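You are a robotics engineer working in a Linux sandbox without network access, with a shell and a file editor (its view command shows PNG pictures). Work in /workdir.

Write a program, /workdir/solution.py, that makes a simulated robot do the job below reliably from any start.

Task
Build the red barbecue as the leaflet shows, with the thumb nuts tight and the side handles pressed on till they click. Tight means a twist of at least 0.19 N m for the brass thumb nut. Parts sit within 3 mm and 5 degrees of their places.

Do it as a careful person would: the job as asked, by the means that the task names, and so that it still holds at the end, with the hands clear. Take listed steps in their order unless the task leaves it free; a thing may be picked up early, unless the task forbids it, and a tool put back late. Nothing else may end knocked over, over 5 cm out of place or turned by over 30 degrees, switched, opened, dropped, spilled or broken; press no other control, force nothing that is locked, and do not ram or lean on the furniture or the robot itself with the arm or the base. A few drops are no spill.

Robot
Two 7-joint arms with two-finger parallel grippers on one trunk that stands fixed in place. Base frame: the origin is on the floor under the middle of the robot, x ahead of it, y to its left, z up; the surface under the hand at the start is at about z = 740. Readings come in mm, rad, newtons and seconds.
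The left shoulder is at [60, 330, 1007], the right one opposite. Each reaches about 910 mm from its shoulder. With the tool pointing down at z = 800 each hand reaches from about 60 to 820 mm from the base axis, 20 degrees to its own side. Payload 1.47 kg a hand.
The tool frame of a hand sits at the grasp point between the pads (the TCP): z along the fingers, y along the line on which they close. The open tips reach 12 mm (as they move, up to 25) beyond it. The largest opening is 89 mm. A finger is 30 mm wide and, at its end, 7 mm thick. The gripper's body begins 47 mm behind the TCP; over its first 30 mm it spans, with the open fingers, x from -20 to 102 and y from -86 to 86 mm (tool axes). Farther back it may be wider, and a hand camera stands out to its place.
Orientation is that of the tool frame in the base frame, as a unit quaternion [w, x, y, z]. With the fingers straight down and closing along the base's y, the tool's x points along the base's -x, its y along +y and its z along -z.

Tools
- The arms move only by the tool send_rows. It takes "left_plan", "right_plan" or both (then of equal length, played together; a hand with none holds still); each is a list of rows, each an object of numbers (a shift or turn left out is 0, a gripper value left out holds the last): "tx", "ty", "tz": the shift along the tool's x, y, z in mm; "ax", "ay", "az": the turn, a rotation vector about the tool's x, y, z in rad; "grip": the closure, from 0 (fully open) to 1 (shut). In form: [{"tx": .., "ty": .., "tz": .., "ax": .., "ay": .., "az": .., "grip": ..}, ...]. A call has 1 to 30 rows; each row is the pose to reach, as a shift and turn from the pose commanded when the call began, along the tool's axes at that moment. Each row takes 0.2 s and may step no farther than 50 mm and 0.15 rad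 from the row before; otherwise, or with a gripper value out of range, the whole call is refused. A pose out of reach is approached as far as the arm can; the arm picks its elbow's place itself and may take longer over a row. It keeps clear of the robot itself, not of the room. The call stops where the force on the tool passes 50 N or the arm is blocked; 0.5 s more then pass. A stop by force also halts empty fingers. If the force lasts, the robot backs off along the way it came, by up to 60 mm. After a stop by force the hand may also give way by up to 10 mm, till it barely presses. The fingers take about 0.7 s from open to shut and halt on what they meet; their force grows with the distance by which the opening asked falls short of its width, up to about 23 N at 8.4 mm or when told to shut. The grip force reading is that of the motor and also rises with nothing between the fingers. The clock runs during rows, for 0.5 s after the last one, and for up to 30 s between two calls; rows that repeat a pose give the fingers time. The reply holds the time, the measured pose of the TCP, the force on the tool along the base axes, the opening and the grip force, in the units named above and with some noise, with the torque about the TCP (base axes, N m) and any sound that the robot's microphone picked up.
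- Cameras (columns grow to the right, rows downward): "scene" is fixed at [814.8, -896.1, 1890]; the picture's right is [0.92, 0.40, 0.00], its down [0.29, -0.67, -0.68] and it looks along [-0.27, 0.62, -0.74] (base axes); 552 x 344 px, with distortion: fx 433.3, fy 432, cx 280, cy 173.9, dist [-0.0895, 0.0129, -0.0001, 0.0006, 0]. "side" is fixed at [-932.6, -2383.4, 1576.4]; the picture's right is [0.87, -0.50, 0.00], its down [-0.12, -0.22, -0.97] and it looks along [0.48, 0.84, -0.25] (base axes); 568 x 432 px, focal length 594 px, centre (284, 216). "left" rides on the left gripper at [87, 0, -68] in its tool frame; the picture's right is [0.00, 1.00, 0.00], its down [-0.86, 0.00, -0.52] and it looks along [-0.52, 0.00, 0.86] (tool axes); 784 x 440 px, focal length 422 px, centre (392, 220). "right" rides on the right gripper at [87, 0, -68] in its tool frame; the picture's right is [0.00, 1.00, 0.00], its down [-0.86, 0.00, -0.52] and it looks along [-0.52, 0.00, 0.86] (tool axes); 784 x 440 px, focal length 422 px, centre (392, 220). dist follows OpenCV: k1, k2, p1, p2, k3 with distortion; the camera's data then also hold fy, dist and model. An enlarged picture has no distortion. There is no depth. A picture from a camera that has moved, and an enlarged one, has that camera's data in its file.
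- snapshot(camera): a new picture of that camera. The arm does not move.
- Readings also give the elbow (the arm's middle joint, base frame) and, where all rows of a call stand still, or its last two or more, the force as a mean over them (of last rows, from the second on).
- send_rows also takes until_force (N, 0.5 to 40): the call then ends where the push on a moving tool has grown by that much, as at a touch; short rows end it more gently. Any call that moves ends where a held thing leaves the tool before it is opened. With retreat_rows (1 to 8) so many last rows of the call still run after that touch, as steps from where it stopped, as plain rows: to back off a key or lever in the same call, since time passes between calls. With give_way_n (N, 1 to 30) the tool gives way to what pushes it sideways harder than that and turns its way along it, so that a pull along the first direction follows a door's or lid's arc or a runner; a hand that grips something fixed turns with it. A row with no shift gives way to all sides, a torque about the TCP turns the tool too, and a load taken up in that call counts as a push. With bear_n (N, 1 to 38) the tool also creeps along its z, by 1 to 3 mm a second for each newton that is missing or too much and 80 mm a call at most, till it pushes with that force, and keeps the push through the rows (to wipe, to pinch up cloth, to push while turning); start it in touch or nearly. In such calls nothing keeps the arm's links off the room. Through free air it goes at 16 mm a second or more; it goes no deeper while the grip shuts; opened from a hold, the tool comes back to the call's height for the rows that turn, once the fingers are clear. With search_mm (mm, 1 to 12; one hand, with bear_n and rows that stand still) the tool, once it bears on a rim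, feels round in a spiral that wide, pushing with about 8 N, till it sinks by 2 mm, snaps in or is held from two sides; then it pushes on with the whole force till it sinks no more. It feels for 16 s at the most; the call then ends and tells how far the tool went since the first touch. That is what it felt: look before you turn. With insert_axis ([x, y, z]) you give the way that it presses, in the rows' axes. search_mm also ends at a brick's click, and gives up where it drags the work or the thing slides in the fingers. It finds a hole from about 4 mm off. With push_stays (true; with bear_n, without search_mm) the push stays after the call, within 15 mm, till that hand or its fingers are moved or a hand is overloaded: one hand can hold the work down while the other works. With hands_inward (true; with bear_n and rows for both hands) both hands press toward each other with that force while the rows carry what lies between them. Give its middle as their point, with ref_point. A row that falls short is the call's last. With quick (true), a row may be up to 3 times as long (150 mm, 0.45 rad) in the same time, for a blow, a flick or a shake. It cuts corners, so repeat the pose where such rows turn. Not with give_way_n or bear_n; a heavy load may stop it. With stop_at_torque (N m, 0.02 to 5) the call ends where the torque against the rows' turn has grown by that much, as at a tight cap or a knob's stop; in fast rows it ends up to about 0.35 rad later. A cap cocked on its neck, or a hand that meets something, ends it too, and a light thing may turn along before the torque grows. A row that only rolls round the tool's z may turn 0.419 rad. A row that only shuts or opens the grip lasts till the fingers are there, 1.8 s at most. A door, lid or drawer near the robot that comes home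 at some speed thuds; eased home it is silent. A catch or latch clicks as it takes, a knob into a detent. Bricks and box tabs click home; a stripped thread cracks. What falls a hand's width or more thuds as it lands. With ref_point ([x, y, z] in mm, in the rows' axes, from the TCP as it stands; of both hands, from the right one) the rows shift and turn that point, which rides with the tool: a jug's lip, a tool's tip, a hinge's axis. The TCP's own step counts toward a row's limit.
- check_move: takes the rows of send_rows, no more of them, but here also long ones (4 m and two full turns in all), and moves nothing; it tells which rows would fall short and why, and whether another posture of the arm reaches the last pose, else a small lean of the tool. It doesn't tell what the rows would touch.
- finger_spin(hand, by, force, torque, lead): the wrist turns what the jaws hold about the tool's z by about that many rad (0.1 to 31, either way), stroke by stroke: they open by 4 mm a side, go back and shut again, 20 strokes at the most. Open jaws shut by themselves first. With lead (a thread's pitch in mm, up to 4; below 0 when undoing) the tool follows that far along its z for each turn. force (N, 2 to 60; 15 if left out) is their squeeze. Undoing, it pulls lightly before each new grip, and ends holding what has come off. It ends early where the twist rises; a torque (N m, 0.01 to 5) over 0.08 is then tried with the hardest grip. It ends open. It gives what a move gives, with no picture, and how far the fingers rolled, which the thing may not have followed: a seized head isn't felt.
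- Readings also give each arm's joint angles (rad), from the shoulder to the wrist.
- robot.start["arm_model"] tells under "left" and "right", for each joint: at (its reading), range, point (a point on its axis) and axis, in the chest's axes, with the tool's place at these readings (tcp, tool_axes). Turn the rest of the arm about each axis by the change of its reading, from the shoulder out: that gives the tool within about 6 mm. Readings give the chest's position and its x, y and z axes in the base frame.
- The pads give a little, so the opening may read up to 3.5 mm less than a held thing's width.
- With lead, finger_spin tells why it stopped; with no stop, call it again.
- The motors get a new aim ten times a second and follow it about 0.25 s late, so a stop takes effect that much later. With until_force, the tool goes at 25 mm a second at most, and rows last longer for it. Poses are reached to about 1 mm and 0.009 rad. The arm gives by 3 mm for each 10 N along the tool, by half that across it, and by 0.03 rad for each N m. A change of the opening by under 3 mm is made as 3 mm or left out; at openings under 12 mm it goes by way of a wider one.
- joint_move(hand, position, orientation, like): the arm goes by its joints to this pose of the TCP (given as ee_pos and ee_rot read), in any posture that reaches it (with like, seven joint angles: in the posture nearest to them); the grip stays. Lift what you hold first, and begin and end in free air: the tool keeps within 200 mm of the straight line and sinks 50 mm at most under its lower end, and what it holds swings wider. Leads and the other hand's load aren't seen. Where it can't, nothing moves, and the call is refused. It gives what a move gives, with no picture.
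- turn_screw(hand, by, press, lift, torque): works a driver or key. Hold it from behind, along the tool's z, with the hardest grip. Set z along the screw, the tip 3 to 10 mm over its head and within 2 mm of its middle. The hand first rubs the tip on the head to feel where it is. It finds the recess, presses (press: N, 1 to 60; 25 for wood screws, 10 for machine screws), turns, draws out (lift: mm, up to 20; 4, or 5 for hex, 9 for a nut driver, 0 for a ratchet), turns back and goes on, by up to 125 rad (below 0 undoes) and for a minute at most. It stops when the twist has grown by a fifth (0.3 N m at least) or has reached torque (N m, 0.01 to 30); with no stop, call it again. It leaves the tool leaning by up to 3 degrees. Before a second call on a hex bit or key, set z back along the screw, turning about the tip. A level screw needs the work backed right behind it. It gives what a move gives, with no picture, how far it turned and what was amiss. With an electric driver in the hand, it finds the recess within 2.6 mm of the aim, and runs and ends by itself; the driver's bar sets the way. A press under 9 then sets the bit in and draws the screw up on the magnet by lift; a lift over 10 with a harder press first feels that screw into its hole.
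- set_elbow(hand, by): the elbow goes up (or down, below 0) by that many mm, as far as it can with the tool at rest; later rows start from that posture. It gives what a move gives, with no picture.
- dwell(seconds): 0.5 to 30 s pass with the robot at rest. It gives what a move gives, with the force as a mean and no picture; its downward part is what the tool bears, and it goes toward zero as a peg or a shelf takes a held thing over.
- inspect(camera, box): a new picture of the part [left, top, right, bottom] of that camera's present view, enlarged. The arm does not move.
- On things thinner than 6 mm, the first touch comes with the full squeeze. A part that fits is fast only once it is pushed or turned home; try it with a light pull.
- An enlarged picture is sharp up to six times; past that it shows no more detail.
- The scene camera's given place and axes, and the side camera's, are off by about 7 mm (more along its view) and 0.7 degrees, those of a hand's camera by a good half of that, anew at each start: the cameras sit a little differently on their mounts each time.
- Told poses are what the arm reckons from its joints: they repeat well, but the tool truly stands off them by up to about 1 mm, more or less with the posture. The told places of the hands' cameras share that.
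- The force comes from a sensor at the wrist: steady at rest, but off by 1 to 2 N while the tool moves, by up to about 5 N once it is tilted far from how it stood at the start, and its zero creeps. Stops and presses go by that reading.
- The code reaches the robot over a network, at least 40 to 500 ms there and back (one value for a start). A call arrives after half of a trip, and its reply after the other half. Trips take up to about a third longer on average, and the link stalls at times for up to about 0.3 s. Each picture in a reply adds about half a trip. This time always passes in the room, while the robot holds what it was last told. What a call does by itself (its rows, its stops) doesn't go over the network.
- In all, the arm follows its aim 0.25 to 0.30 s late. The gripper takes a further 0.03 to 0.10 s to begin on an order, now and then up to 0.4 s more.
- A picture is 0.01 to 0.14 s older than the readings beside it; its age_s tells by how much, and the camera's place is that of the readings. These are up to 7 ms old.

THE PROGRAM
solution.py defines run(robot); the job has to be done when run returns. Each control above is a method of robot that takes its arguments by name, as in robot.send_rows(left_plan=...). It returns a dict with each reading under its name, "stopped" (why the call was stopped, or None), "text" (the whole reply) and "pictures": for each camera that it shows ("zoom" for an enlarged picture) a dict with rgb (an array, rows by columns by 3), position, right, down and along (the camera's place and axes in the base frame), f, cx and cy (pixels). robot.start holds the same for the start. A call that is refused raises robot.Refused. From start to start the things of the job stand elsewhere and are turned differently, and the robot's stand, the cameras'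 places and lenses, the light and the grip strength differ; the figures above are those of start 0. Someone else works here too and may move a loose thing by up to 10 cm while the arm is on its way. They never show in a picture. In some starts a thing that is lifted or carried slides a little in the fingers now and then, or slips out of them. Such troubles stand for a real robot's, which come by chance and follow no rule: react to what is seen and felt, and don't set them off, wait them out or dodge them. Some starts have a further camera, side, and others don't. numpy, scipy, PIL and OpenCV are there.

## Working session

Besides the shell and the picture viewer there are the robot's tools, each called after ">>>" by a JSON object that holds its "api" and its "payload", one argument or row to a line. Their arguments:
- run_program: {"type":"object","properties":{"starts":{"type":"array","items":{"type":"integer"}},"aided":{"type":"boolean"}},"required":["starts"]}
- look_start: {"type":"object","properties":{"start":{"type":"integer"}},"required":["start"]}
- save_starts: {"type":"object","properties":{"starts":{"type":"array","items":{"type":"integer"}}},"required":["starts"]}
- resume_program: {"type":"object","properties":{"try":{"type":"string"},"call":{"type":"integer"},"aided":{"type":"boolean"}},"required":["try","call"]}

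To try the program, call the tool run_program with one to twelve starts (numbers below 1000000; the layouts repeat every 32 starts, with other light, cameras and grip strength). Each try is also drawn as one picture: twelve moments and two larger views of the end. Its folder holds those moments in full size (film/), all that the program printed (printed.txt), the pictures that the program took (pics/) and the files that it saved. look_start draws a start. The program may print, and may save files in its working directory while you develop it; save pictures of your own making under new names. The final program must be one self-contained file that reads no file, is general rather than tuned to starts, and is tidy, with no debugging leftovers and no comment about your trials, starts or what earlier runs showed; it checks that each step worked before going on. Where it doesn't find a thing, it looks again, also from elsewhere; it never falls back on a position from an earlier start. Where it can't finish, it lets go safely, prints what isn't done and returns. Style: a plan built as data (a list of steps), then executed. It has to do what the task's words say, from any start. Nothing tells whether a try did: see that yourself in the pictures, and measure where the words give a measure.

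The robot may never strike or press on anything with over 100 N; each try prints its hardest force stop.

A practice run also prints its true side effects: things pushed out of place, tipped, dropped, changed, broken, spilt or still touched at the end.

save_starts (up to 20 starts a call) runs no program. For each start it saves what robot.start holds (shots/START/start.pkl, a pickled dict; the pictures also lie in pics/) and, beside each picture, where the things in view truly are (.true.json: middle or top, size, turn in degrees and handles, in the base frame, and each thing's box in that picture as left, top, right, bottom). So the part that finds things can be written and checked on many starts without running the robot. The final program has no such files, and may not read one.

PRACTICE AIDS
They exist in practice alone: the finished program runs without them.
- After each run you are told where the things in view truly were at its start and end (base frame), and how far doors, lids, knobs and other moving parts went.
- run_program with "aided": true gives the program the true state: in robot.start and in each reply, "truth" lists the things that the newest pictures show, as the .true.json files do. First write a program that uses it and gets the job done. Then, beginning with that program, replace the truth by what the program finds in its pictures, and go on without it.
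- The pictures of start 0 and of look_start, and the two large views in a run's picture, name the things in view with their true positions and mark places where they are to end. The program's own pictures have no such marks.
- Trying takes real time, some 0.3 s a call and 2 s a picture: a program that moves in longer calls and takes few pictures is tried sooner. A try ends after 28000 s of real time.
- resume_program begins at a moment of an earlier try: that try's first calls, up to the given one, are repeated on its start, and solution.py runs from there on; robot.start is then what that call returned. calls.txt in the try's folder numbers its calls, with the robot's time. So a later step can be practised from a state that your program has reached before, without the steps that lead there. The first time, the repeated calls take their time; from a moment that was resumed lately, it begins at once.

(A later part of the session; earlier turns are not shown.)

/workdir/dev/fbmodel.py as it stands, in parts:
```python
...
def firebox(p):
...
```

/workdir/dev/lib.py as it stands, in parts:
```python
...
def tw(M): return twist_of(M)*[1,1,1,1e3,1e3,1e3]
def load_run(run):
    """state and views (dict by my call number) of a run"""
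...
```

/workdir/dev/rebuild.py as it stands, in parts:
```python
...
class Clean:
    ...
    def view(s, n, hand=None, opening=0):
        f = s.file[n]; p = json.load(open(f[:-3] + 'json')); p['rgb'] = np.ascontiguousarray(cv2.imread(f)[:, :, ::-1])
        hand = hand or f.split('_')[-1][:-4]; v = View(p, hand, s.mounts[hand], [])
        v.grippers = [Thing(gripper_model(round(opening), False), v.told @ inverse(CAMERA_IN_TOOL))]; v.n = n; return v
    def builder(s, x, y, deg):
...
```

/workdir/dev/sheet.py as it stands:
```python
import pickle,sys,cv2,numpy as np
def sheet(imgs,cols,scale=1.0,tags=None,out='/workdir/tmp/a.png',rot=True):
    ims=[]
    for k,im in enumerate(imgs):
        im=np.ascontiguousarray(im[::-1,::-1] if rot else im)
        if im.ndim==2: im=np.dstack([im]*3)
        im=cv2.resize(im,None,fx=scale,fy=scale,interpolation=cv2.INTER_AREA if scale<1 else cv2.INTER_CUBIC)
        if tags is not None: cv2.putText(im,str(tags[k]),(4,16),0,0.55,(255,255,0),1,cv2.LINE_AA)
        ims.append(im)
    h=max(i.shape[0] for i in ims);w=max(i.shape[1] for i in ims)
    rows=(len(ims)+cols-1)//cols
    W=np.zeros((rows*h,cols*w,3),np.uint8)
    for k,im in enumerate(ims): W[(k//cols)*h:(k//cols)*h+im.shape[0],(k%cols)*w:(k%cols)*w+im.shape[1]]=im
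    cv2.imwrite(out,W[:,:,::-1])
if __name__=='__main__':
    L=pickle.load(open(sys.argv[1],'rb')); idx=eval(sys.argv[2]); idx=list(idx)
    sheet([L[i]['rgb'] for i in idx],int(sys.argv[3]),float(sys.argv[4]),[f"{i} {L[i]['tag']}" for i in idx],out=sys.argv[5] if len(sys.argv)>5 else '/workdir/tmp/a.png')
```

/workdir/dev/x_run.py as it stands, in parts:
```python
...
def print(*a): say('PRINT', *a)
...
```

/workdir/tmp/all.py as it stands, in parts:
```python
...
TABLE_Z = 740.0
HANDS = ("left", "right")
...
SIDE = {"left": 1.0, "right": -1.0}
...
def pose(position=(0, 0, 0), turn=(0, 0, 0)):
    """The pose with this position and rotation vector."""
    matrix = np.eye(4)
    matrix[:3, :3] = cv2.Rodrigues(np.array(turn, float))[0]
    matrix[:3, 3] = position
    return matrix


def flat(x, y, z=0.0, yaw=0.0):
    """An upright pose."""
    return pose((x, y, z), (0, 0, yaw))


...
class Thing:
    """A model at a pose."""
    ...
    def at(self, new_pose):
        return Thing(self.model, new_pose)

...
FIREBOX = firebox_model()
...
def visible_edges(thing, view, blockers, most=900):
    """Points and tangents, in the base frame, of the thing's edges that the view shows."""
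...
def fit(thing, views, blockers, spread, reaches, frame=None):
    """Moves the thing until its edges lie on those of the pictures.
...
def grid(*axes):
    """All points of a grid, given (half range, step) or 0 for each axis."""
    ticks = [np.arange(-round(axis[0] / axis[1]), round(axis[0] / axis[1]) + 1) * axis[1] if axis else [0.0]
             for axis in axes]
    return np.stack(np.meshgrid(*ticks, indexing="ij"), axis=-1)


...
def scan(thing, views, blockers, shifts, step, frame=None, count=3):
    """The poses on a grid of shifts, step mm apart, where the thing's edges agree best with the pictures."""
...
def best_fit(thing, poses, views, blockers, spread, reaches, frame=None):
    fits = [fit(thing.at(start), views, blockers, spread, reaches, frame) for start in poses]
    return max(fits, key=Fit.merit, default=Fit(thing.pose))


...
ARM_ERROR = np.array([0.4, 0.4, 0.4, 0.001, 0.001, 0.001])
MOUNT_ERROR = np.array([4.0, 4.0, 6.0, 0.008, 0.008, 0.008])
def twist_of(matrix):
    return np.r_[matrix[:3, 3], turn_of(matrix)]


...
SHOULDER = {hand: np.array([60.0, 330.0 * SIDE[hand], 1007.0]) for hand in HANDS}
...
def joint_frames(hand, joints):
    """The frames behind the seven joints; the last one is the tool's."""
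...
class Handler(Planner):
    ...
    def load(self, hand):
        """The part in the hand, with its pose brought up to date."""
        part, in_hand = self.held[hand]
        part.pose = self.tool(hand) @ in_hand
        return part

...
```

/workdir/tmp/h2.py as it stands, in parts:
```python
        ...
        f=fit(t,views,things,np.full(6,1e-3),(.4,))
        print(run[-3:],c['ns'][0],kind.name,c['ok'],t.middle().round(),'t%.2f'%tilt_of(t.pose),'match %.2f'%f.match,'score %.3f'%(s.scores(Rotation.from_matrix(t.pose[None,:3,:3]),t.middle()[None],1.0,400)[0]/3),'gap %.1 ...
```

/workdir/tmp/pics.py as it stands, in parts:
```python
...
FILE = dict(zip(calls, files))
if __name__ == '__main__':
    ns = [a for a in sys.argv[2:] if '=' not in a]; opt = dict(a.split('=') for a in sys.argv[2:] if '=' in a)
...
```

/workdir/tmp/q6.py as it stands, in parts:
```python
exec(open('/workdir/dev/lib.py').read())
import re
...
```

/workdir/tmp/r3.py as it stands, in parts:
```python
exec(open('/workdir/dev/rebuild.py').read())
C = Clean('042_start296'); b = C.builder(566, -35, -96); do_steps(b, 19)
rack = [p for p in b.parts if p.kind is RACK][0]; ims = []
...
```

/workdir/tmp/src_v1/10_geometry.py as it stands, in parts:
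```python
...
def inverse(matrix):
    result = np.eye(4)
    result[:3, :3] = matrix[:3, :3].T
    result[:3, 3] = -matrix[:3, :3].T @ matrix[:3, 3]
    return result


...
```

View /workdir/tmp/a.png

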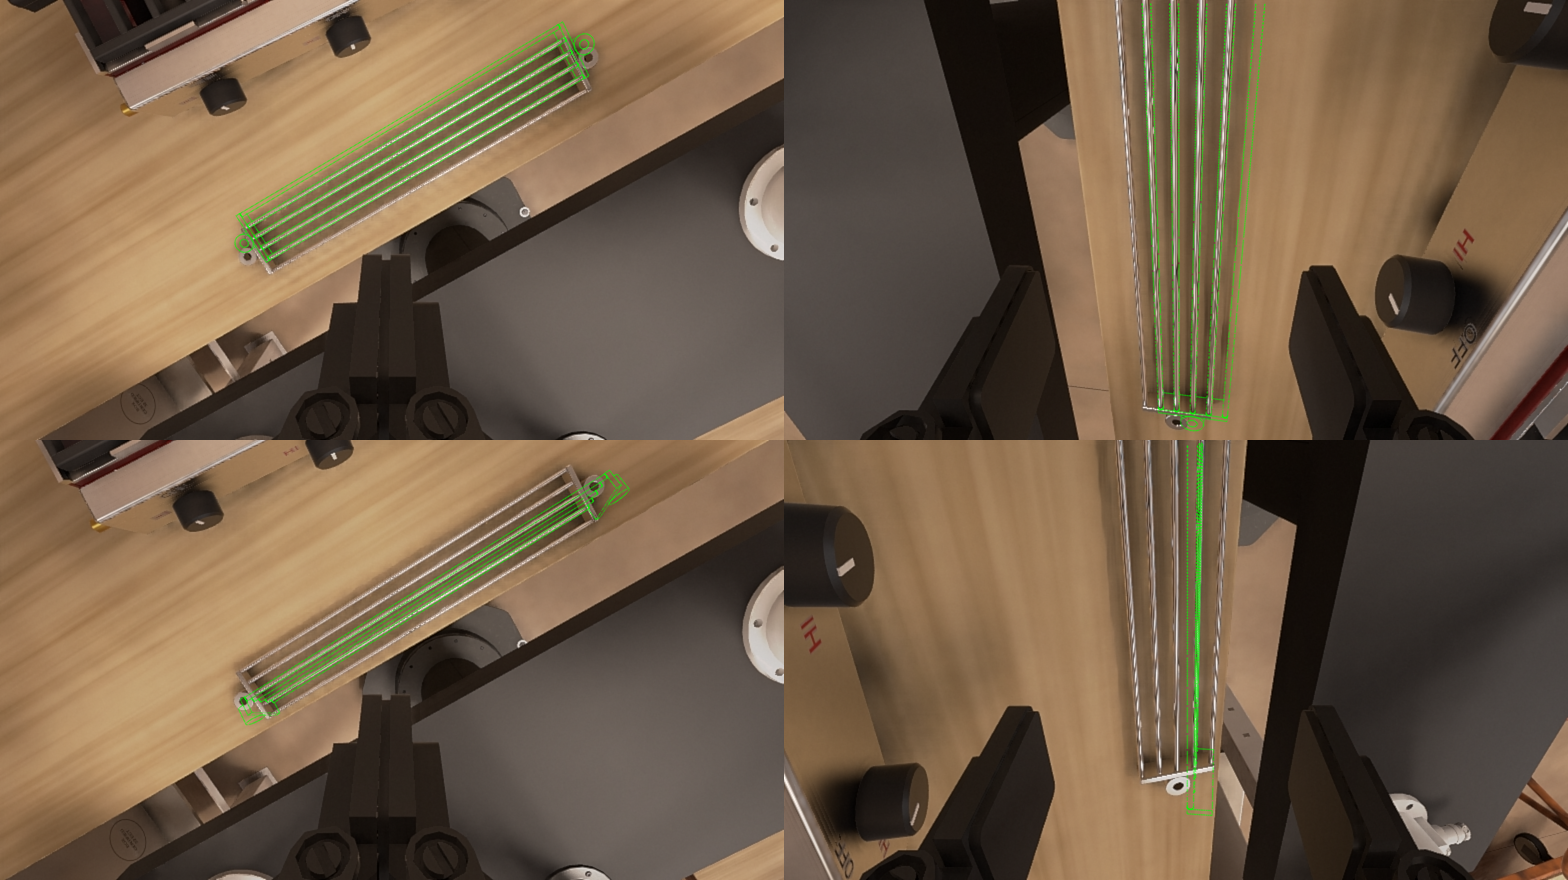

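```bash
cd /workdir && cat > tmp/st1.py <<'E'
import re, glob, collections, numpy as np
np.set_printoptions(suppress=True, precision=2, linewidth=200)
rows = collections.defaultdict(list); mis = collections.defaultdict(list); racks = []
for d in sorted(glob.glob('/workdir/runs/03[789]_*') + glob.glob('/workdir/runs/040_*')):
    step = None; prev = ''; nfb = 0; lean = None
    for l in open(d + '/dev.txt'):
        m = re.search(r'=== STEP (\d+) (.*?) t ', l)
        if m: step = m.group(2).split(' ', 1)[-1] if m.group(2).split()[0] in ('left', 'right', 'middle') else m.group(2)
        m = re.search(r'WAY .* lean (\S+)', l)
        if m: lean = float(m.group(1))
        m = re.search(r'loc firebox \[(\d+)\] (\S+)/(\S+) moved \[(.*)\]', l)
        if m:
            v = np.array(m.group(4).split(), float); own = 'loc firebox' not in prev
            rows[step, own].append((float(m.group(2)), float(m.group(3)), np.hypot(*v[:2]), abs(v[5])))
            if np.hypot(*v[:2]) > 4 or abs(v[5]) > 9: print(d[-12:], step, own, l.strip())
        m = re.search(r'misfit (\S+) \[(.*)\]', l)
        if m and 'loc ' in prev:
            mis[step].append(float(m.group(1)))
            if step == 'warming rack': racks.append((d[-3:], lean, float(m.group(1))))
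        prev = l
for k in sorted(rows, key=str):
    a = np.array(rows[k]); print(k, len(a), 'match', np.percentile(a[:, 0], (2, 50)), 'weak', np.percentile(a[:, 1], (2, 50)), 'shift', np.percentile(a[:, 2], (50, 95, 100)), 'yaw', np.percentile(a[:, 3], (50, 95, 100)))
for k, a in mis.items(): print(k, len(a), np.percentile(a, (50, 80, 90, 95, 100)), (np.array(a) > 2.8).sum())
print(racks)
E
python3 tmp/st1.py
```

```text
037_start230 thumb nut True [130]    loc firebox [127] 0.13/0.08 moved [-9.1 -9.4  0.  -0.   0.   0.9]
037_start230 thumb nut False [130]    loc firebox [130] 0.15/0.15 moved [ -9.  -10.2  -0.   -0.   -0.   -8.3]
037_start230 rack post False [791]    loc firebox [789] 0.62/0.59 moved [-2.4 -1.  -0.   0.  -0.  14.7]
037_start230 rack post False [791]    loc firebox [791] 0.66/0.66 moved [ -2.3 -10.9  -0.    0.   -0.  -24.9]
037_start230 rack post False [840]    loc firebox [838] 0.12/0.10 moved [-11.3 -11.4  -0.   -0.   -0.  -18.5]
037_start230 rack post False [893]    loc firebox [893] 0.88/0.87 moved [-2.6  3.5  0.  -0.  -0.   4.2]
037_start239 heat tent False [471]    loc firebox [471] 0.66/0.68 moved [ 1.1 -0.   0.  -0.  -0.   9.6]
037_start239 grate True [582]    loc firebox [581] 0.50/0.47 moved [ 1.2 -0.4 -0.   0.   0.  -9.6]
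037_start239 grate False [636]    loc firebox [634] 0.68/0.71 moved [ 17.2  -6.5   0.   -0.   -0.  -39.5]
037_start239 grease cup False [744]    loc firebox [742] 0.63/0.62 moved [  2.1 -11.7   0.   -0.    0.   -4.4]
037_start245 thumb nut False [195]    loc firebox [195] 0.65/0.61 moved [ 0.4 -9.4  0.  -0.   0.   0.8]
037_start245 thumb nut False [226]    loc firebox [226] 0.64/0.64 moved [-7.5 -8.8  0.  -0.  -0.   0.8]
037_start245 thumb nut False [250]    loc firebox [250] 0.63/0.58 moved [ 0.4 -9.   0.  -0.   0.   1.6]
037_start245 thumb nut False [466]    loc firebox [466] 0.37/0.25 moved [-8.9 -8.2  0.  -0.   0.   0. ]
037_start250 thumb nut True [175]    loc firebox [172] 0.63/0.63 moved [-5.1  6.4  0.  -0.   0.  24.5]
037_start251 thumb nut True [146]    loc firebox [144] 0.66/0.65 moved [  7.8  -0.6   0.   -0.    0.  -35.3]
037_start251 thumb nut False [146]    loc firebox [146] 0.75/0.69 moved [ -0.2 -11.    0.    0.   -0.    5.3]
037_start252 burner False [112]    loc firebox [110] 0.12/0.11 moved [ -7.2 -15.7  -0.    0.    0.  -25.7]
037_start252 burner False [112]    loc firebox [112] 0.75/0.63 moved [-1.5 -4.1 -0.   0.  -0.   3.2]
037_start253 thumb nut True [304]    loc firebox [301] 0.16/0.14 moved [-11.9 -11.6  -0.    0.   -0.  -29.8]
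037_start253 grate True [548]    loc firebox [547] 0.44/0.41 moved [ -1.   -0.1   0.    0.   -0.  -10.6]
037_start253 grate False [552]    loc firebox [552] 0.59/0.55 moved [ 0.5 -1.1 -0.   0.   0.  12.2]
037_start254 thumb nut True [594]    loc firebox [594] 0.62/0.62 moved [ -7.8 -11.5   0.   -0.    0.  -16.2]
037_start256 heat tent True [479]    loc firebox [478] 0.44/0.39 moved [-0.4  0.2 -0.   0.  -0.   9.7]
037_start256 heat tent True [483]    loc firebox [482] 0.54/0.52 moved [ 0.5 -0.3 -0.   0.  -0.  -9.6]
039_start269 side handle True [606]    loc firebox [605] 0.45/0.42 moved [-1.5  5.7 -0.  -0.   0.  -5.2]
039_start269 side handle False [613]    loc firebox [613] 0.55/0.55 moved [ 3.3 -5.4 -0.   0.   0.   9.3]
039_start269 side handle False [620]    loc firebox [620] 0.55/0.55 moved [ 3.  -5.7 -0.   0.   0.   9.1]
039_start269 side handle False [627]    loc firebox [627] 0.55/0.55 moved [ 3.1 -5.8 -0.   0.   0.   9. ]
039_start274 grease cup True [714]    loc firebox [709] 0.53/0.50 moved [-2.1  1.5  0.  -0.  -0.  10.2]
039_start275 burner True [96]    loc firebox [95] 0.67/0.66 moved [ 4.   3.   0.   0.  -0.   1.2]
039_start275 burner False [107]    loc firebox [107] 0.64/0.61 moved [-3.9 -1.4  0.  -0.  -0.  -1.8]
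039_start275 burner False [125]    loc firebox [125] 0.60/0.61 moved [-3.9 -2.6  0.  -0.   0.  -2.4]
039_start275 burner False [130]    loc firebox [130] 0.60/0.61 moved [-3.6 -2.9  0.  -0.   0.  -2.6]
039_start275 burner False [134]    loc firebox [134] 0.61/0.62 moved [-3.8 -2.   0.  -0.   0.  -1.1]
039_start275 burner False [148]    loc firebox [148] 0.61/0.60 moved [-3.8 -1.7 -0.   0.  -0.   0.1]
039_start275 thumb nut False [202]    loc firebox [202] 0.65/0.63 moved [ 1.3 -7.6  0.  -0.  -0.  -0.5]
039_start275 thumb nut False [207]    loc firebox [207] 0.68/0.64 moved [ 4.4 -5.6  0.  -0.  -0.  -0.7]
039_start275 thumb nut False [255]    loc firebox [255] 0.67/0.63 moved [ 4.1 -5.8  0.  -0.  -0.  -1.5]
039_start275 thumb nut False [274]    loc firebox [274] 0.59/0.56 moved [-3.4 -3.2  0.  -0.  -0.   1.8]
039_start275 thumb nut False [328]    loc firebox [328] 0.58/0.54 moved [-3.6 -2.4 -0.  -0.  -0.   2. ]
039_start275 thumb nut False [357]    loc firebox [357] 0.62/0.57 moved [-3.1 -3.8  0.  -0.  -0.   1.3]
039_start275 thumb nut False [362]    loc firebox [362] 0.61/0.60 moved [-3.  -3.4  0.  -0.  -0.   5. ]
039_start275 flame channel True [431]    loc firebox [430] 0.51/0.52 moved [-4.5 -2.8  0.  -0.  -0.  -1.6]
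039_start275 flame channel False [431]    loc firebox [431] 0.62/0.59 moved [ 0.4 -7.1  0.  -0.  -0.   0.1]
039_start275 flame channel False [436]    loc firebox [436] 0.63/0.61 moved [ 4.8 -4.2  0.  -0.  -0.   1.8]
039_start275 flame channel False [440]    loc firebox [440] 0.62/0.60 moved [ 5.1 -4.7  0.  -0.  -0.   2.3]
039_start275 heat tent True [479]    loc firebox [478] 0.68/0.65 moved [ 3.9  3.1  0.   0.  -0.  -1.4]
039_start275 heat tent False [534]    loc firebox [534] 0.69/0.68 moved [-4.  -1.7  0.  -0.   0.   0.1]
039_start275 heat tent False [539]    loc firebox [539] 0.68/0.65 moved [-4.  -0.9  0.   0.   0.   1.5]
039_start275 grate True [559]    loc firebox [558] 0.42/0.46 moved [-5.1 -1.4 -0.   0.   0.  -5. ]
039_start275 grate False [559]    loc firebox [559] 0.63/0.61 moved [-4.5 -4.7  0.  -0.   0.   0.2]
039_start275 grate False [583]    loc firebox [583] 0.54/0.47 moved [11.4 -3.3  0.   0.  -0.  -0.1]
039_start275 grate False [588]    loc firebox [588] 0.56/0.50 moved [ 9.2 -3.7  0.   0.  -0.   0.7]
039_start275 grate False [592]    loc firebox [592] 0.55/0.52 moved [ 9.5 -4.  -0.   0.  -0.   1.5]
039_start275 grate False [607]    loc firebox [607] 0.57/0.53 moved [ 7.8 -3.5 -0.   0.  -0.  -1. ]
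039_start275 grate False [612]    loc firebox [612] 0.58/0.45 moved [ 9.1 -4.  -0.   0.  -0.   1.2]
039_start275 grate False [616]    loc firebox [616] 0.59/0.46 moved [ 8.7 -3.3 -0.   0.  -0.   1.5]
039_start275 side handle False [696]    loc firebox [696] 0.63/0.55 moved [-4.1 -1.2 -0.   0.   0.   8.6]
039_start275 grease cup False [712]    loc firebox [712] 0.63/0.54 moved [-5.4 -1.1  0.   0.   0.   1.8]
039_start275 rack post True [743]    loc firebox [742] 0.81/0.66 moved [ -0.3   4.3   0.    0.   -0.  -13.5]
039_start275 warming rack False [790]    loc firebox [790] 0.70/0.62 moved [ 0.9 -8.7  0.  -0.  -0.  -0.7]
039_start275 warming rack False [795]    loc firebox [795] 0.71/0.62 moved [ 3.3 -6.1  0.  -0.  -0.  -3.5]
039_start275 warming rack False [799]    loc firebox [799] 0.72/0.63 moved [ 3.3 -6.3  0.  -0.  -0.  -2.9]
040_start280 rack post True [670]    loc firebox [669] 0.64/0.63 moved [ -4.5  -0.1  -0.   -0.    0.  -11.6]
040_start280 rack post True [676]    loc firebox [675] 0.76/0.60 moved [ 6.  -0.8 -0.   0.  -0.  11.9]
040_start280 rack post False [676]    loc firebox [676] 0.65/0.63 moved [ 4.6 -0.4  0.   0.  -0.   6.1]
040_start282 grate False [541]    loc firebox [541] 0.51/0.44 moved [-3.3  2.9  0.  -0.   0.   2.1]
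040_start282 grate False [545]    loc firebox [545] 0.52/0.48 moved [-3.1  2.8 -0.  -0.   0.   2. ]
040_start282 side handle False [634]    loc firebox [634] 0.48/0.46 moved [-4.5  1.3  0.   0.   0.   1.4]
040_start282 side handle False [645]    loc firebox [645] 0.49/0.44 moved [-4.1  1.3 -0.  -0.  -0.   4.9]
040_start285 thumb nut False [252]    loc firebox [252] 0.50/0.41 moved [-4.4 -0.5  0.  -0.   0.   2.1]
040_start285 thumb nut False [257]    loc firebox [257] 0.49/0.41 moved [-4.5 -0.2  0.  -0.   0.   2.6]
040_start285 thumb nut False [306]    loc firebox [306] 0.51/0.41 moved [-4.1 -0.7  0.  -0.   0.   1.7]
040_start285 side handle False [610]    loc firebox [610] 0.64/0.58 moved [-4.   1.1  0.  -0.   0.  -0.9]
('burner', False) 391 match [0.51 0.64] weak [0.5  0.63] shift [ 1.06  2.48 17.27] yaw [ 0.9  3.5 25.7]
('burner', True) 398 match [0.51 0.65] weak [0.49 0.63] shift [0.32 1.08 5.  ] yaw [0.9 2.6 7.6]
('flame channel', False) 216 match [0.5  0.64] weak [0.48 0.61] shift [1.17 3.22 7.11] yaw [1.  3.3 8.6]
('flame channel', True) 222 match [0.51 0.66] weak [0.47 0.64] shift [0.51 1.96 5.3 ] yaw [0.8  3.99 6.5 ]
('grate', False) 334 match [0.5  0.62] weak [0.46 0.59] shift [ 1.17  3.42 18.39] yaw [ 1.3   5.03 39.5 ]
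('grate', True) 343 match [0.47 0.66] weak [0.46 0.64] shift [0.4  1.36 5.29] yaw [ 0.9  4.2 10.6]
('grease cup', False) 106 match [0.46 0.64] weak [0.38 0.54] shift [ 1.3   3.22 11.89] yaw [1.2  4.47 9.  ]
('grease cup', True) 127 match [0.51 0.66] weak [0.48 0.64] shift [0.51 1.6  3.42] yaw [ 0.8   3.74 10.2 ]
('heat tent', False) 334 match [0.52 0.66] weak [0.5  0.64] shift [1.21 2.76 4.35] yaw [0.9 3.9 9.6]
('heat tent', True) 349 match [0.51 0.68] weak [0.47 0.65] shift [0.4  1.19 4.98] yaw [0.9  3.86 9.7 ]
('rack post', False) 239 match [0.   0.67] weak [0.  0.6] shift [ 1.22  3.01 16.05] yaw [ 2.3  6.1 24.9]
('rack post', True) 234 match [0.   0.63] weak [0.   0.54] shift [0.54 2.23 6.05] yaw [ 1.25  4.3  13.5 ]
('side handle', False) 234 match [0.48 0.63] weak [0.42 0.57] shift [1.02 2.82 6.58] yaw [1.6  5.03 9.3 ]
('side handle', True) 242 match [0.43 0.62] weak [0.39 0.61] shift [0.45 1.22 5.89] yaw [1.15 3.99 6.1 ]
('thumb nut', False) 408 match [0.   0.67] weak [0.   0.65] shift [ 1.25  3.37 13.6 ] yaw [0.7 2.9 8.3]
('thumb nut', True) 451 match [0.  0.6] weak [0.   0.56] shift [ 0.32  1.76 16.62] yaw [ 0.5  2.2 35.3]
('warming rack', False) 107 match [0.6  0.71] weak [0.5  0.62] shift [1.4  2.98 8.75] yaw [1.6  3.44 5.5 ]
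('warming rack', True) 108 match [0.51 0.63] weak [0.41 0.56] shift [0.41 1.83 3.4 ] yaw [0.65 2.29 4.6 ]
burner 262 [0.6  0.9  1.99 7.98 9.  ] 24
thumb nut 224 [0.8 0.9 1.  1.  1.5] 0
flame channel 144 [0.9  1.34 2.07 2.4  2.7 ] 0
heat tent 217 [1.  1.2 1.4 1.6 6.2] 1
grate 223 [ 1.   1.3  1.5  1.8 16.1] 7
side handle 153 [ 0.6   1.    1.74  2.58 11.3 ] 8
grease cup 71 [0.9 1.4 1.7 1.8 3.3] 1
rack post 147 [ 0.7   1.4   2.    2.61 12.4 ] 7
warming rack 70 [1.   1.6  1.91 2.35 2.7 ] 0
[('230', -0.2, 1.1), ('230', -0.2, 1.2), ('239', 0.0, 0.7), ('239', 0.0, 0.8), ('250', -0.7, 2.5), ('250', -0.7, 0.8), ('251', 0.0, 1.7), ('251', 0.0, 0.6), ('252', -0.2, 0.9), ('252', -0.2, 1.9), ('253', -0.2, 1.6), ('253', -0.2, 1.2), ('255', 0.0, 1.4), ('255', 0.0, 0.7), ('256', -0.1, 2.3), ('256', -0.1, 1.5), ('257', -0.7, 1.7), ('257', -0.7, 2.7), ('258', -0.5, 1.4), ('258', -0.5, 0.6), ('259', -0.2, 2.7), ('259', -0.2, 1.0), ('260', 0.2, 0.5), ('260', 0.2, 1.0), ('261', 0.9, 1.2), ('261', 0.9, 0.6), ('263', -0.2, 1.8), ('263', -0.2, 1.0), ('264', -0.4, 1.0), ('264', -0.4, 0.9), ('265', -0.6, 1.8), ('265', -0.6, 1.0), ('266', -0.1, 1.2), ('266', -0.1, 1.0), ('267', 0.0, 0.6), ('267', 0.0, 0.4), ('268', -0.2, 0.7), ('268', -0.2, 1.0), ('269', 0.0, 1.8), ('269', 0.0, 0.8), ('270', -0.2, 1.4), ('270', -0.2, 1.5), ('271', 1.1, 2.4), ('271', 1.1, 1.3), ('272', 0.0, 1.6), ('272', 0.0, 0.8), ('274', -0.3, 1.0), ('274', -0.3, 0.8), ('275', 1.0, 0.8), ('275', 1.0, 0.6), ('276', -0.1, 0.6), ('276', -0.1, 2.3), ('278', 0.6, 1.3), ('278', 0.6, 0.9), ('279', -0.2, 1.4), ('279', -0.2, 1.0), ('280', 0.1, 0.7), ('280', 0.1, 0.6), ('281', 0.0, 0.3), ('281', 0.0, 1.3), ('282', -0.7, 0.9), ('282', -0.7, 2.0), ('283', -0.2, 0.9), ('283', -0.2, 0.8), ('285', -0.2, 0.7), ('285', -0.2, 0.6), ('286', 0.2, 0.7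), ('286', 0.2, 0.5), ('287', 0.0, 0.9), ('287', 0.0, 0.5)]
```

```bash
cd /workdir && cat > tmp/cal1.py <<'E'
exec(open('/workdir/dev/rebuild.py').read())
def report(fb, views):
    for v in views:
        if len(visible_edges(fb, v, [])[0]) < 300: continue
        poses = scan(fb, [v], [], grid((20, 2.5), (20, 2.5), (15, 5), 0, 0, 0), 2.5, v.camera)
        s = best_fit(fb, poses, [v], [], 2 * MOUNT_ERROR, (3, 1.5, 1), v.camera); s = fit(fb.at(s.pose), [v], [], 3 * ARM_ERROR, (1.5, 0.7), v.camera)
        print('  ', v.n, v.hand, v.camera[:3, 3].round(), 'n', s.count, 'match %.2f' % s.match, tw(inverse(fb.pose) @ s.pose).round(1))
C = Clean('042_start296'); b = C.builder(566, -35, -96)
print(tw(b.firebox.pose), {h: tw(m) for h, m in b.mounts.items()})
report(b.firebox, [C.view(n) for n in itertools.takewhile(lambda n: 'zoom' not in C.file[n], C.file)])
S, W = load_run('039_start275'); CK = pickle.load(open('/workdir/runs/039_start275/ck.pkl', 'rb')); k0 = min(CK); print(k0, tw(CK[k0]['firebox']), {h: tw(m) for h, m in S['mounts'].items()})
report(Thing(FIREBOX, CK[k0]['firebox']), [W[n] for n in S['ns'] if n <= k0])
E
time python3 tmp/cal1.py
```

```text
[ 581.62  -27.74  739.79   -0.16   -0.33 -104.35] {'left': array([ 2.21,  6.1 ,  5.57, -3.66, -8.36,  4.69]), 'right': array([-1.91,  0.54, -4.91,  1.36, -2.09,  3.01])}
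   5 left [ 507.   87. 1203.] n 1087 match 0.75 [ 0.3 -0.4 -0.1 -2.7 -2.4 -0.4]
   9 left [ 841.  393. 1146.] n 1069 match 0.59 [ 0.6  0.9 -0.8  4.4 -2.4  4.6]
   11 left [ 302.   89. 1145.] n 690 match 0.59 [-0.7  1.6  1.8  2.7 -3.2  2. ]
   19 right [ 768. -142. 1085.] n 955 match 0.63 [ 0.4 -1.4  1.5 -5.3 -0.5  1.3]
   25 left [ 597.  217. 1143.] n 1004 match 0.68 [ 1.1  0.5  0.2  1.6 -1.1  0.9]
   27 left [ 593.  127. 1187.] n 1173 match 0.68 [ 0.4  0.3 -0.7 -1.2  1.3 -0.8]
   29 right [ 585. -183. 1198.] n 1036 match 0.71 [-0.4 -2.4 -1.4 -5.5  1.3  0.2]
   31 right [ 633. -173. 1197.] n 1005 match 0.70 [ 0.4  0.  -0.5  3.1  3.3 -0.7]
   38 left [ 209.  -16. 1080.] n 869 match 0.64 [-0.8  0.   0.1 -1.2 -0.  -0.5]
   42 right [ 776. -297. 1084.] n 544 match 0.54 [  1.    0.8  -1.3   6.7 -11.    0.2]
   49 right [ 345. -680. 1137.] n 744 match 0.58 [ -0.6 -14.1  10.1   5.4 -18.6   1.8]
   53 left [ 739.  207. 1130.] n 1254 match 0.70 [0.2 0.4 0.8 0.  0.8 0.2]
   57 left [ 395.  -18. 1129.] n 834 match 0.65 [ 0.1  0.1 -0.8  0.5 -1.2 -1.4]
83 [641.77  -4.65 739.96  -0.19  -0.06  44.9 ] {'left': array([-2.58,  1.41,  2.26,  3.53, -4.69, -1.82]), 'right': array([-0.93, -2.51, -2.03, -3.75, -4.52,  0.45])}
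   5 left [ 512.   93. 1206.] n 867 match 0.71 [ 0.1 -0.4  0.1 -1.2 -4.2  0.4]
   24 right [ 823. -120. 1083.] n 852 match 0.71 [ 1.9  0.4 -1.4  0.6 -7.2  0.5]
   28 left [ 599.  322. 1129.] n 1320 match 0.63 [-0.   0.6 -0.2  0.8  1.2  0.3]
   30 left [ 637.  242. 1142.] n 1030 match 0.69 [-0.1  0.3 -0.4 -1.9  0.4 -1.2]
   32 left [ 643.  143. 1190.] n 1191 match 0.69 [-0.3 -0.4  0.1 -3.1  1.  -0.3]
   34 right [ 643. -160. 1196.] n 1233 match 0.69 [-0.8 -1.6 -0.3 -3.3  3.5 -0. ]
   36 right [ 644. -268. 1143.] n 1045 match 0.64 [ 8.4 -1.3  0.2  2.3 -8.1 -2.8]
   42 left [ 830.  205. 1078.] n 670 match 0.58 [ 0.9  1.5  1.1 -2.9 -3.7  2.3]
   44 right [ 830. -257. 1083.] n 822 match 0.71 [ 1.2  0.5 -1.8  1.2 -7.3  0.1]
   53 right [ 577. -360. 1135.] n 1068 match 0.67 [ 0.2  0.9  0.9 -1.9  5.6 -1.5]
   55 left [ 489.  287. 1148.] n 838 match 0.65 [ 0.5  0.4  0.4  1.8 -5.5  0.7]
   61 left [ 830.  206. 1077.] n 660 match 0.59 [ 0.7  0.6  0.6 -3.9 -4.4  2.5]
   75 left [ 522.  442. 1131.] n 668 match 0.70 [-0.1  0.5  0.8 -1.9  0.2  0.1]
   77 left [ 348.  -49. 1130.] n 1031 match 0.61 [-1.  -0.3 -0.4 -2.6 -3.   0.4]
   81 right [ 720. -263. 1152.] n 1038 match 0.68 [ 4.   1.6  2.6  5.8 -2.5 -2.3]
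real	0m11.494s
user	0m10.546s
sys	0m0.657s
```

```bash
cd /workdir && cat > tmp/cal2.py <<'E'
exec(open('/workdir/dev/rebuild.py').read())
S, W = load_run(sys.argv[1]); CK = pickle.load(open(glob.glob(f'/workdir/runs/{sys.argv[1]}*')[0] + '/ck.pkl', 'rb')); k0 = min(CK)
fb = Thing(FIREBOX, CK[k0]['firebox']); T = {n: r for n, c, k, r in S['trace']}; ctl = {n: c for n, c, k, r in S['trace']}
for rec in S['views']:
    n = rec['n']
    if n > int(sys.argv[3]) or rec['hand'] != sys.argv[2]: continue
    v = W[n]
    if len(visible_edges(fb, v, [])[0]) < 300: continue
    poses = scan(fb, [v], [], grid((20, 2.5), (20, 2.5), (15, 5), 0, 0, 0), 2.5, v.camera)
    s = best_fit(fb, poses, [v], [], 2 * MOUNT_ERROR, (3, 1.5, 1), v.camera); s = fit(fb.at(s.pose), [v], [], 3 * ARM_ERROR, (1.5, 0.7), v.camera)
    if s.match < .45: continue
    true_cam = fb.pose @ inverse(s.pose) @ v.camera
    q = next(np.array(T[m][v.hand + '_joint angles']) for m in range(n, 0, -1) if v.hand + '_joint angles' in T[m])
    print(n, ctl[n - 1][:5], 'z' if rec['zoom'] else ' ', v.camera[:3, 3].round(), '%.2f' % s.match, 'fb', tw(inverse(fb.pose) @ s.pose)[:3].round(1), 'cam', tw(inverse(v.camera) @ true_cam).round(0), q.round(1))
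E
time python3 tmp/cal2.py 039_start275 right 460
```

```text
24 joint   [ 823. -120. 1083.] 0.71 fb [ 1.9  0.4 -1.4] cam [ 0. -0. -0. -7. -2.  2.] [-0.2  0.8  0.6  1.5 -0.   0.  -0.4]
34 joint   [ 643. -160. 1196.] 0.69 fb [-0.8 -1.6 -0.3] cam [-1. -0.  0.  3.  3. -0.] [-0.5  0.5  0.7  1.4  0.4  1.3 -1.5]
36 joint   [ 644. -268. 1143.] 0.64 fb [ 8.4 -1.3  0.2] cam [5. 2. 1. 3. 8. 3.] [0.  0.5 0.3 1.1 0.1 1.5 1.8]
44 joint   [ 830. -257. 1083.] 0.71 fb [ 1.2  0.5 -1.8] cam [ 1. -1. -0. -7. -2.  1.] [-0.6  0.9  0.9  1.5 -0.2  0.1 -0.6]
53 joint   [ 577. -360. 1135.] 0.67 fb [0.2 0.9 0.9] cam [ 1.  3.  2.  6.  1. -2.] [ 0.9 -0.5 -1.   2.4  0.1  0.5 -0.8]
81 joint   [ 720. -263. 1152.] 0.68 fb [4.  1.6 2.6] cam [-1.  2.  2. -2.  6. -1.] [ 0.1  0.1 -0.   1.7 -0.1  0.9  0.2]
95 joint   [687. 116. 995.] 0.61 fb [ 3.8  3.2 -0.2] cam [2. 4. 2. 1. 6. 1.] [ 0.8  0.8 -0.2  1.2 -0.1  0.9  0.7]
100 send_   [690. 118. 925.] 0.70 fb [ 4.2  2.9 -0.4] cam [ 1.  3.  2. -4.  9.  1.] [ 0.8  0.9 -0.2  1.3 -0.1  0.8  0.7]
106 send_   [695. 118. 917.] 0.67 fb [3.5 2.8 0.3] cam [ 3.  5.  1. 10.  1.  5.] [ 0.8  0.9 -0.2  1.2 -0.1  0.9  0.7]
110 send_   [694. 118. 962.] 0.69 fb [ 3.8  3.  -0.2] cam [ 2.  3.  1. -0.  4.  2.] [ 0.8  0.8 -0.2  1.2 -0.1  1.   0.7]
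124 joint   [731.   4. 961.] 0.61 fb [ 3.6  3.  -0.2] cam [ 1.  3.  2. -0.  7.  1.] [0.5 0.9 0.  0.9 0.  1.4 0.4]
129 send_   [735.  -0. 882.] 0.62 fb [ 3.5  2.5 -0.3] cam [1. 3. 2. 2. 7. 1.] [0.5 0.9 0.  1.1 0.  1.2 0.4]
133 send_   [734.  -1. 931.] 0.61 fb [3.8 3.  0. ] cam [ 2.  3.  2. -1.  6.  1.] [0.5 0.9 0.  1.  0.  1.3 0.4]
147 joint   [ 737. -114.  961.] 0.61 fb [4.1 3.2 1.1] cam [ 1.  3.  2. -3.  6.  6.] [ 0.4  0.6 -0.   1.3  0.1  1.3  0.3]
152 send_   [ 735. -119.  883.] 0.57 fb [4.1 2.  0.6] cam [ 1.  3.  2.  0.  9. -2.] [ 0.4  0.7 -0.   1.4  0.1  1.1  0.3]
156 send_   [ 734. -119.  931.] 0.63 fb [3.9 2.5 0.8] cam [ 1.  2.  2. -2.  9.  2.] [ 0.4  0.7 -0.   1.4  0.1  1.2  0.3]
186 joint z [ 396.  -71. 1129.] 0.65 fb [ 6.9 -4.1  3.1] cam [ 2. -0. -1. 10.  8.  5.] [-0.9 -0.8  1.1  2.   1.   1.2  2.6]
202 joint z [ 396.  -70. 1129.] 0.64 fb [ 4.9 -4.8 -0.4] cam [ 3.  1. -2.  4.  8.  2.] [ 1.9 -0.5 -1.1  2.  -0.7  1.  -2.6]
207 snaps z [ 396.  -71. 1129.] 0.66 fb [ 5.  -4.8 -0.4] cam [ 3.  1. -2.  4.  8.  2.] [ 1.9 -0.5 -1.1  2.  -0.7  1.  -2.6]
255 snaps z [ 396.  -71. 1129.] 0.63 fb [ 4.9 -5.  -0.1] cam [ 3.  1. -2.  3.  9.  2.] [ 1.9 -0.4 -1.1  2.  -0.7  0.9 -2.6]
268 joint   [798.   4. 992.] 0.55 fb [ 4.   3.6 -1.1] cam [ 0.  2.  1. -8. 12.  4.] [ 0.5  1.  -0.   0.8 -0.1  1.2  0.5]
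273 send_   [801.   3. 920.] 0.58 fb [ 4.3  2.2 -0.6] cam [ 1.  3.  2. -8.  4.  1.] [ 0.5  1.  -0.   0.9 -0.1  1.   0.5]
327 send_   [798.   4. 960.] 0.59 fb [ 4.  3. -0.] cam [ 2.  2.  2. -5.  4.  2.] [ 0.5  1.  -0.1  0.8  0.   1.2  0.4]
356 joint   [ 814. -111.  983.] 0.57 fb [4.2 3.  0.3] cam [ 1.  2.  2. -7.  6.  2.] [ 0.3  0.8 -0.   1.  -0.   1.2  0.3]
361 send_   [ 815. -115.  913.] 0.56 fb [ 4.6  1.6 -1.7] cam [  2.   2.   2. -14.  -2.  -0.] [ 0.3  0.9 -0.   1.1 -0.   1.1  0.3]
416 send_   [ 818. -112.  945.] 0.55 fb [ 4.3  3.1 -0. ] cam [ 2.  2.  2. -6.  5.  0.] [ 0.3  1.   0.   0.8 -0.   1.3  0.3]
420 joint z [ 328. -132. 1128.] 0.63 fb [ 4.4 -4.1 -0.1] cam [ 3.  1. -2.  3.  6.  1.] [ 1.5 -0.7 -0.6  2.3 -0.7  1.  -2.6]
431 snaps z [ 328. -132. 1128.] 0.62 fb [ 4.4 -4.1 -0.3] cam [ 3.  1. -2.  3.  6.  1.] [ 1.5 -0.7 -0.6  2.3 -0.6  1.  -2.6]
436 snaps z [ 328. -132. 1128.] 0.61 fb [ 4.4 -4.2 -0.3] cam [ 3.  1. -2.  3.  6.  1.] [ 1.5 -0.7 -0.6  2.3 -0.6  1.  -2.6]
440 snaps z [ 328. -132. 1128.] 0.58 fb [ 4.6 -4.1 -0.3] cam [ 3.  1. -2.  3.  6.  1.] [ 1.5 -0.7 -0.6  2.3 -0.6  1.  -2.6]
453 joint   [651.  26. 970.] 0.58 fb [-0.6 -0.2  0.1] cam [0. 0. 0. 3. 2. 0.] [ 0.4  0.7  0.1  1.2 -0.1  1.2 -1.2]
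real	0m12.860s
user	0m12.093s
sys	0m0.616s
```

```bash
cd /workdir && cat > tmp/cal3.py <<'E'
exec(open('/workdir/dev/rebuild.py').read())
cv2.setNumThreads(1)
for d in sys.argv[1:]:
    run = os.path.basename(d); S, W = load_run(run); CK = pickle.load(open(d + '/ck.pkl', 'rb')); k0 = min(CK)
    last = min([k for k in CK if CK[k]['note'].startswith('STEP 9')] + [9999])
    fb = Thing(FIREBOX, CK[k0]['firebox']); T = {n: r for n, c, k, r in S['trace']}; out = []
    for rec in S['views']:
        n = rec['n']
        if n > last: break
        v = W[n]; del W[n]
        if len(visible_edges(fb, v, [])[0]) < 300: continue
        poses = scan(fb, [v], [], grid((12, 3), (12, 3), (6, 6), 0, 0, 0), 3, v.camera, 2)
        s = best_fit(fb, poses, [v], [], 2 * MOUNT_ERROR, (3, 1.5, 1), v.camera); s = fit(fb.at(s.pose), [v], [], 6 * ARM_ERROR, (1.5, 0.7), v.camera)
        if s.match < .48: continue
        q = next(np.array(T[m][v.hand + '_joint angles']) for m in range(n, 0, -1) if v.hand + '_joint angles' in T[m])
        out.append(dict(n=n, hand=v.hand, told=v.told, seen=inverse(v.camera) @ s.pose, info=s.information, q=q, match=s.match, survey=n <= k0, zoom=rec['zoom']))
    pickle.dump((fb.pose, S['mounts'], out), open(f'/workdir/tmp/cal/{run}.pkl', 'wb')); print(run, len(out), flush=True)
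E
mkdir -p tmp/cal; export OMP_NUM_THREADS=1 OPENBLAS_NUM_THREADS=1; (python3 tmp/cal3.py runs/039_start2* > tmp/c1.txt 2>&1 &) ; time python3 tmp/cal3.py runs/040_start2* ; cat tmp/c1.txt
```

```text
040_start278 73
040_start279 64
040_start280 68
040_start281 80
040_start282 64
040_start283 71
040_start284 39
040_start285 71
040_start286 91
040_start287 71
039_start268 68
039_start269 69
039_start270 67
039_start271 72
039_start272 80
039_start273 70
039_start274 77
039_start275 75
039_start276 90
039_start277 34
real	3m7.936s
user	2m52.255s
sys	0m6.067s
```

```bash
cd /workdir && cat > tmp/cal4.py <<'E'
exec(open('/workdir/dev/lib.py').read())
def jac(hand, q):
    F = joint_frames(hand, q); J = []
    prev = [pose(SHOULDER[hand])] + F[:-1]
    for i, f in enumerate(prev):
        ax = f[:3, 1] if i % 2 else -SIDE[hand] * f[:3, 2]; J.append(np.r_[np.cross(f[:3, 3], ax), ax])
    return np.array(J).T
def solve(fb0, mounts, obs, sig, loss='soft_l1'):
    sig = np.tile(np.r_[MOUNT_ERROR, sig], 2) + 1e-7
    def cam(x, o):
        p = x[6:].reshape(2, -1)[HANDS.index(o['hand'])]; t = o['J'] @ p[12:19]
        base = pose(SHOULDER[o['hand']] + (400, 0, -200)); B = base @ pose(p[6:9], p[9:12]) @ inverse(base)
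        return B @ pose(t[:3], t[3:]) @ o['told'] @ pose(p[:3], p[3:6])
    def err(x):
        place = fb0 @ pose(x[:3], x[3:6])
        return np.concatenate([[(place[2, 3] - TABLE_Z) / 0.2, place[2, 0] / 3e-4, place[2, 1] / 3e-4], x[6:] / sig] + [o['root'] @ twist_of(inverse(cam(x, o)) @ place @ inverse(o['seen'])) for o in obs])
    x0 = np.zeros(6 + 38); x0[6:12] = twist_of(mounts['left']); x0[25:31] = twist_of(mounts['right'])
    s = least_squares(err, x0, loss=loss, f_scale=2.0, x_scale=np.r_[MOUNT_ERROR, sig], max_nfev=12)
    place = fb0 @ pose(s.x[:3], s.x[3:6])
    return s.x, lambda o: tw(inverse(place @ flat(0, 0, 70)) @ cam(s.x, o) @ o['seen'] @ flat(0, 0, 70))
Z = np.zeros
MODELS = dict(A=Z(13), B=np.r_[[1.5] * 3, Z(10)], C=np.r_[[1.5] * 3, [.002] * 3, Z(7)], D=np.r_[Z(6), [.002] * 7], E=np.r_[[1.5] * 3, Z(3), [.002] * 7])
if __name__ == '__main__':
  tot = collections.defaultdict(list)
  for f in sorted(glob.glob('/workdir/tmp/cal/*.pkl'))[int(sys.argv[1])::2]:
    fb, mounts, obs = pickle.load(open(f, 'rb'))
    for o in obs:
        o['J'] = jac(o['hand'], o['q']); o['root'] = np.linalg.cholesky(np.linalg.inv(np.linalg.inv(o['info'] + 1e-6 * np.eye(6)) + np.diag(ARM_ERROR ** 2))).T
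    line = f[-7:-4]
    for name, sig in MODELS.items():
        x, res = solve(fb, mounts, [o for o in obs if o['survey']], sig)
        r = np.array([res(o) for o in obs if not o['survey']]); h = np.hypot(r[:, 0], r[:, 1]); tot[name] += list(h)
        line += f' | {name} {np.median(h):.1f} {np.percentile(h, 90):.1f}'
        if name == 'B': extra = (x[12:15] - x[31:34]).round(1)
    print(line, extra, flush=True)
  print({k: np.percentile(v, (50, 90, 98)).round(2) for k, v in tot.items()})
E
export OMP_NUM_THREADS=1 OPENBLAS_NUM_THREADS=1; (python3 tmp/cal4.py 0 > tmp/c1.txt 2>&1 &) ; time python3 tmp/cal4.py 1; sleep 5; cat tmp/c1.txt
```

```text
269 | A 0.7 0.9 | B 0.4 0.8 | C 0.3 0.7 | D 0.4 0.7 | E 0.4 0.8 [ 1.2 -0.7 -0.7]
271 | A 1.1 1.4 | B 1.0 1.7 | C 1.0 1.4 | D 1.1 1.5 | E 0.9 1.8 [-0.2  0.   1.6]
273 | A 1.5 2.3 | B 1.5 2.3 | C 1.3 2.3 | D 1.4 2.4 | E 1.3 2.2 [ 0.1 -0.5  0.2]
275 | A 0.7 5.6 | B 1.1 1.4 | C 0.7 1.5 | D 0.7 1.2 | E 0.6 1.0 [ 3.9 -1.2 -0.1]
277 | A 0.8 1.3 | B 0.8 1.2 | C 0.8 1.2 | D 0.7 1.4 | E 0.7 1.2 [0.4 0.9 1.1]
279 | A 0.8 1.4 | B 0.5 0.9 | C 0.6 1.0 | D 0.6 1.1 | E 0.4 0.8 [-1.1 -0.5  1.2]
281 | A 0.9 1.4 | B 0.6 1.3 | C 0.5 1.3 | D 0.7 1.3 | E 0.6 1.1 [-0.  -0.3  0.8]
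283 | A 0.8 1.3 | B 0.8 1.2 | C 0.8 1.2 | D 0.7 1.4 | E 0.6 1.1 [-0.   0.4  0.4]
285 | A 1.4 2.3 | B 0.8 2.0 | C 0.7 2.1 | D 0.7 1.2 | E 0.5 1.0 [-1.8 -0.2  1.5]
287 | A 0.9 1.6 | B 0.7 1.6 | C 0.7 1.4 | D 0.6 1.2 | E 0.8 1.1 [-0.  -1.   0.9]
{'A': array([0.87, 1.91, 3.61]), 'B': array([0.74, 1.66, 2.36]), 'C': array([0.68, 1.54, 2.36]), 'D': array([0.69, 1.4 , 2.33]), 'E': array([0.62, 1.35, 2.03])}
268 | A 1.2 1.9 | B 0.9 1.5 | C 1.0 1.5 | D 0.9 1.2 | E 0.9 1.3 [1.2 1.3 0.5]
270 | A 1.6 2.5 | B 0.7 1.5 | C 0.7 1.4 | D 0.7 1.4 | E 0.7 1.5 [ 1.7 -1.2  0. ]
272 | A 0.5 1.1 | B 0.4 0.9 | C 0.4 0.9 | D 0.6 1.1 | E 0.5 1.1 [-0.  -0.1  1.3]
274 | A 0.9 1.5 | B 0.7 1.6 | C 0.8 1.4 | D 1.1 1.6 | E 0.8 1.6 [-0.7 -0.4  0.3]
276 | A 0.8 1.5 | B 0.5 0.9 | C 0.5 1.0 | D 0.6 1.4 | E 0.6 1.1 [-0.  -1.3  0.7]
278 | A 1.0 1.9 | B 0.7 1.4 | C 0.6 1.1 | D 0.7 1.9 | E 0.6 2.4 [-0.4 -1.5  0.3]
280 | A 0.9 1.9 | B 0.5 1.1 | C 0.7 1.3 | D 0.7 1.4 | E 0.5 1.2 [1.5 0.1 0.3]
282 | A 0.8 1.9 | B 0.7 1.9 | C 0.7 2.0 | D 0.7 1.5 | E 0.6 1.2 [-2.1  1.  -0.3]
284 | A 0.7 1.5 | B 0.4 1.1 | C 0.4 0.9 | D 0.6 1.4 | E 0.5 1.4 [ 0.6 -0.5  0.9]
286 | A 1.0 1.5 | B 0.8 1.5 | C 0.7 1.3 | D 0.9 1.3 | E 1.0 1.6 [0.9 0.1 1.3]
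{'A': array([0.9 , 1.92, 2.43]), 'B': array([0.59, 1.48, 2.14]), 'C': array([0.64, 1.32, 2.38]), 'D': array([0.71, 1.42, 2.09]), 'E': array([0.64, 1.49, 2.45])}
real	0m19.096s
user	0m18.768s
sys	0m0.060s
```

```bash
cd /workdir && cat > tmp/r4.py <<'E'
exec(open('/workdir/dev/rebuild.py').read())
C = Clean('042_start296'); line = ''
for n, f in C.file.items():
    if 58 < n < 710: line += f"{n}{f.split('_')[-1][0]}({','.join('%.0f' % v for v in json.load(open(f[:-3] + 'json'))['position'])}) " if 'zoom' not in f else f'{n}z '
print(line)
E
python3 tmp/r4.py
```

```text
59z 62r(458,-322,896) 69r(675,81,961) 70z 74r(676,81,884) 75z 78r(677,80,930) 79z 82z 85r(473,-386,887) 92r(671,-39,953) 93z 97r(670,-38,880) 98z 103r(674,-38,870) 104z 107r(674,-38,918) 108z 111z 115r(460,-447,887) 122r(659,-157,953) 123z 127r(658,-155,880) 128z 134r(664,-154,866) 135z 138r(665,-153,913) 139z 141z 143z 145z 147z 149z 151z 153z 158l(352,-232,871) 165l(772,72,964) 167z 171l(771,71,893) 172z 220l(757,73,943) 221z 224z 227r(335,-187,893) 234r(752,-45,973) 235z 239r(751,-46,902) 240z 288r(745,-44,944) 289z 292z 296r(364,-630,884) 304r(747,-165,965) 305z 309r(746,-164,894) 310z 357r(734,-163,943) 358z 362z 365l(412,215,877) 372l(592,-58,969) 373z 377l(592,-56,894) 378z 381l(593,-56,936) 382z 385z 388r(416,-265,877) 395r(598,-2,969) 396z 400r(597,-1,894) 401z 404r(597,-0,936) 405z 409z 414r(663,-520,908) 421r(681,81,964) 422z 426r(682,80,912) 427z 430r(682,81,962) 431z 434z 437r(574,-522,908) 444r(669,-37,965) 445z 449r(670,-36,913) 450z 453r(669,-37,962) 454z 457z 460r(852,-486,953) 468r(590,-150,1009) 469z 473r(588,-148,957) 474z 477r(588,-148,1006) 478z 480z 483l(494,308,920) 490l(649,-153,975) 491z 495l(649,-153,944) 496z 499l(649,-153,986) 500z 503z 506l(466,476,911) 514l(670,-37,964) 515z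 519l(670,-37,936) 520z 523l(669,-37,976) 524z 527z 530l(629,456,910) 538l(682,80,964) 539z 543l(681,81,935) 544z 547l(681,80,977) 548z 550z 554l(741,537,886) 560l(690,171,976) 561z 565l(693,172,920) 566z 571l(692,172,958) 572z 574z 579l(848,367,923) 587l(602,-240,1013) 588z 592l(601,-239,960) 593z 602l(587,227,1143) 604r(590,-184,1269) 606r(437,-263,1150) 608r(434,-145,1250) 610r(745,-185,1150) 612r(258,-126,1133) 614z 616z 618z 621r(647,-250,967) 626r(648,-249,967) 628z 630z 632z 635z 638r(904,-353,936) 646r(478,-184,1025) 647z 651r(478,-183,939) 652z 655r(478,-184,984) 656z 658z 662r(515,-522,1033) 670r(738,170,1075) 671z 676r(736,169,1017) 677z 680r(736,169,1107) 681z 684z 687r(572,-595,992) 694r(761,-218,1035) 695z 700r(758,-218,975) 701z 704r(757,-218,1067) 705z 707z 
```

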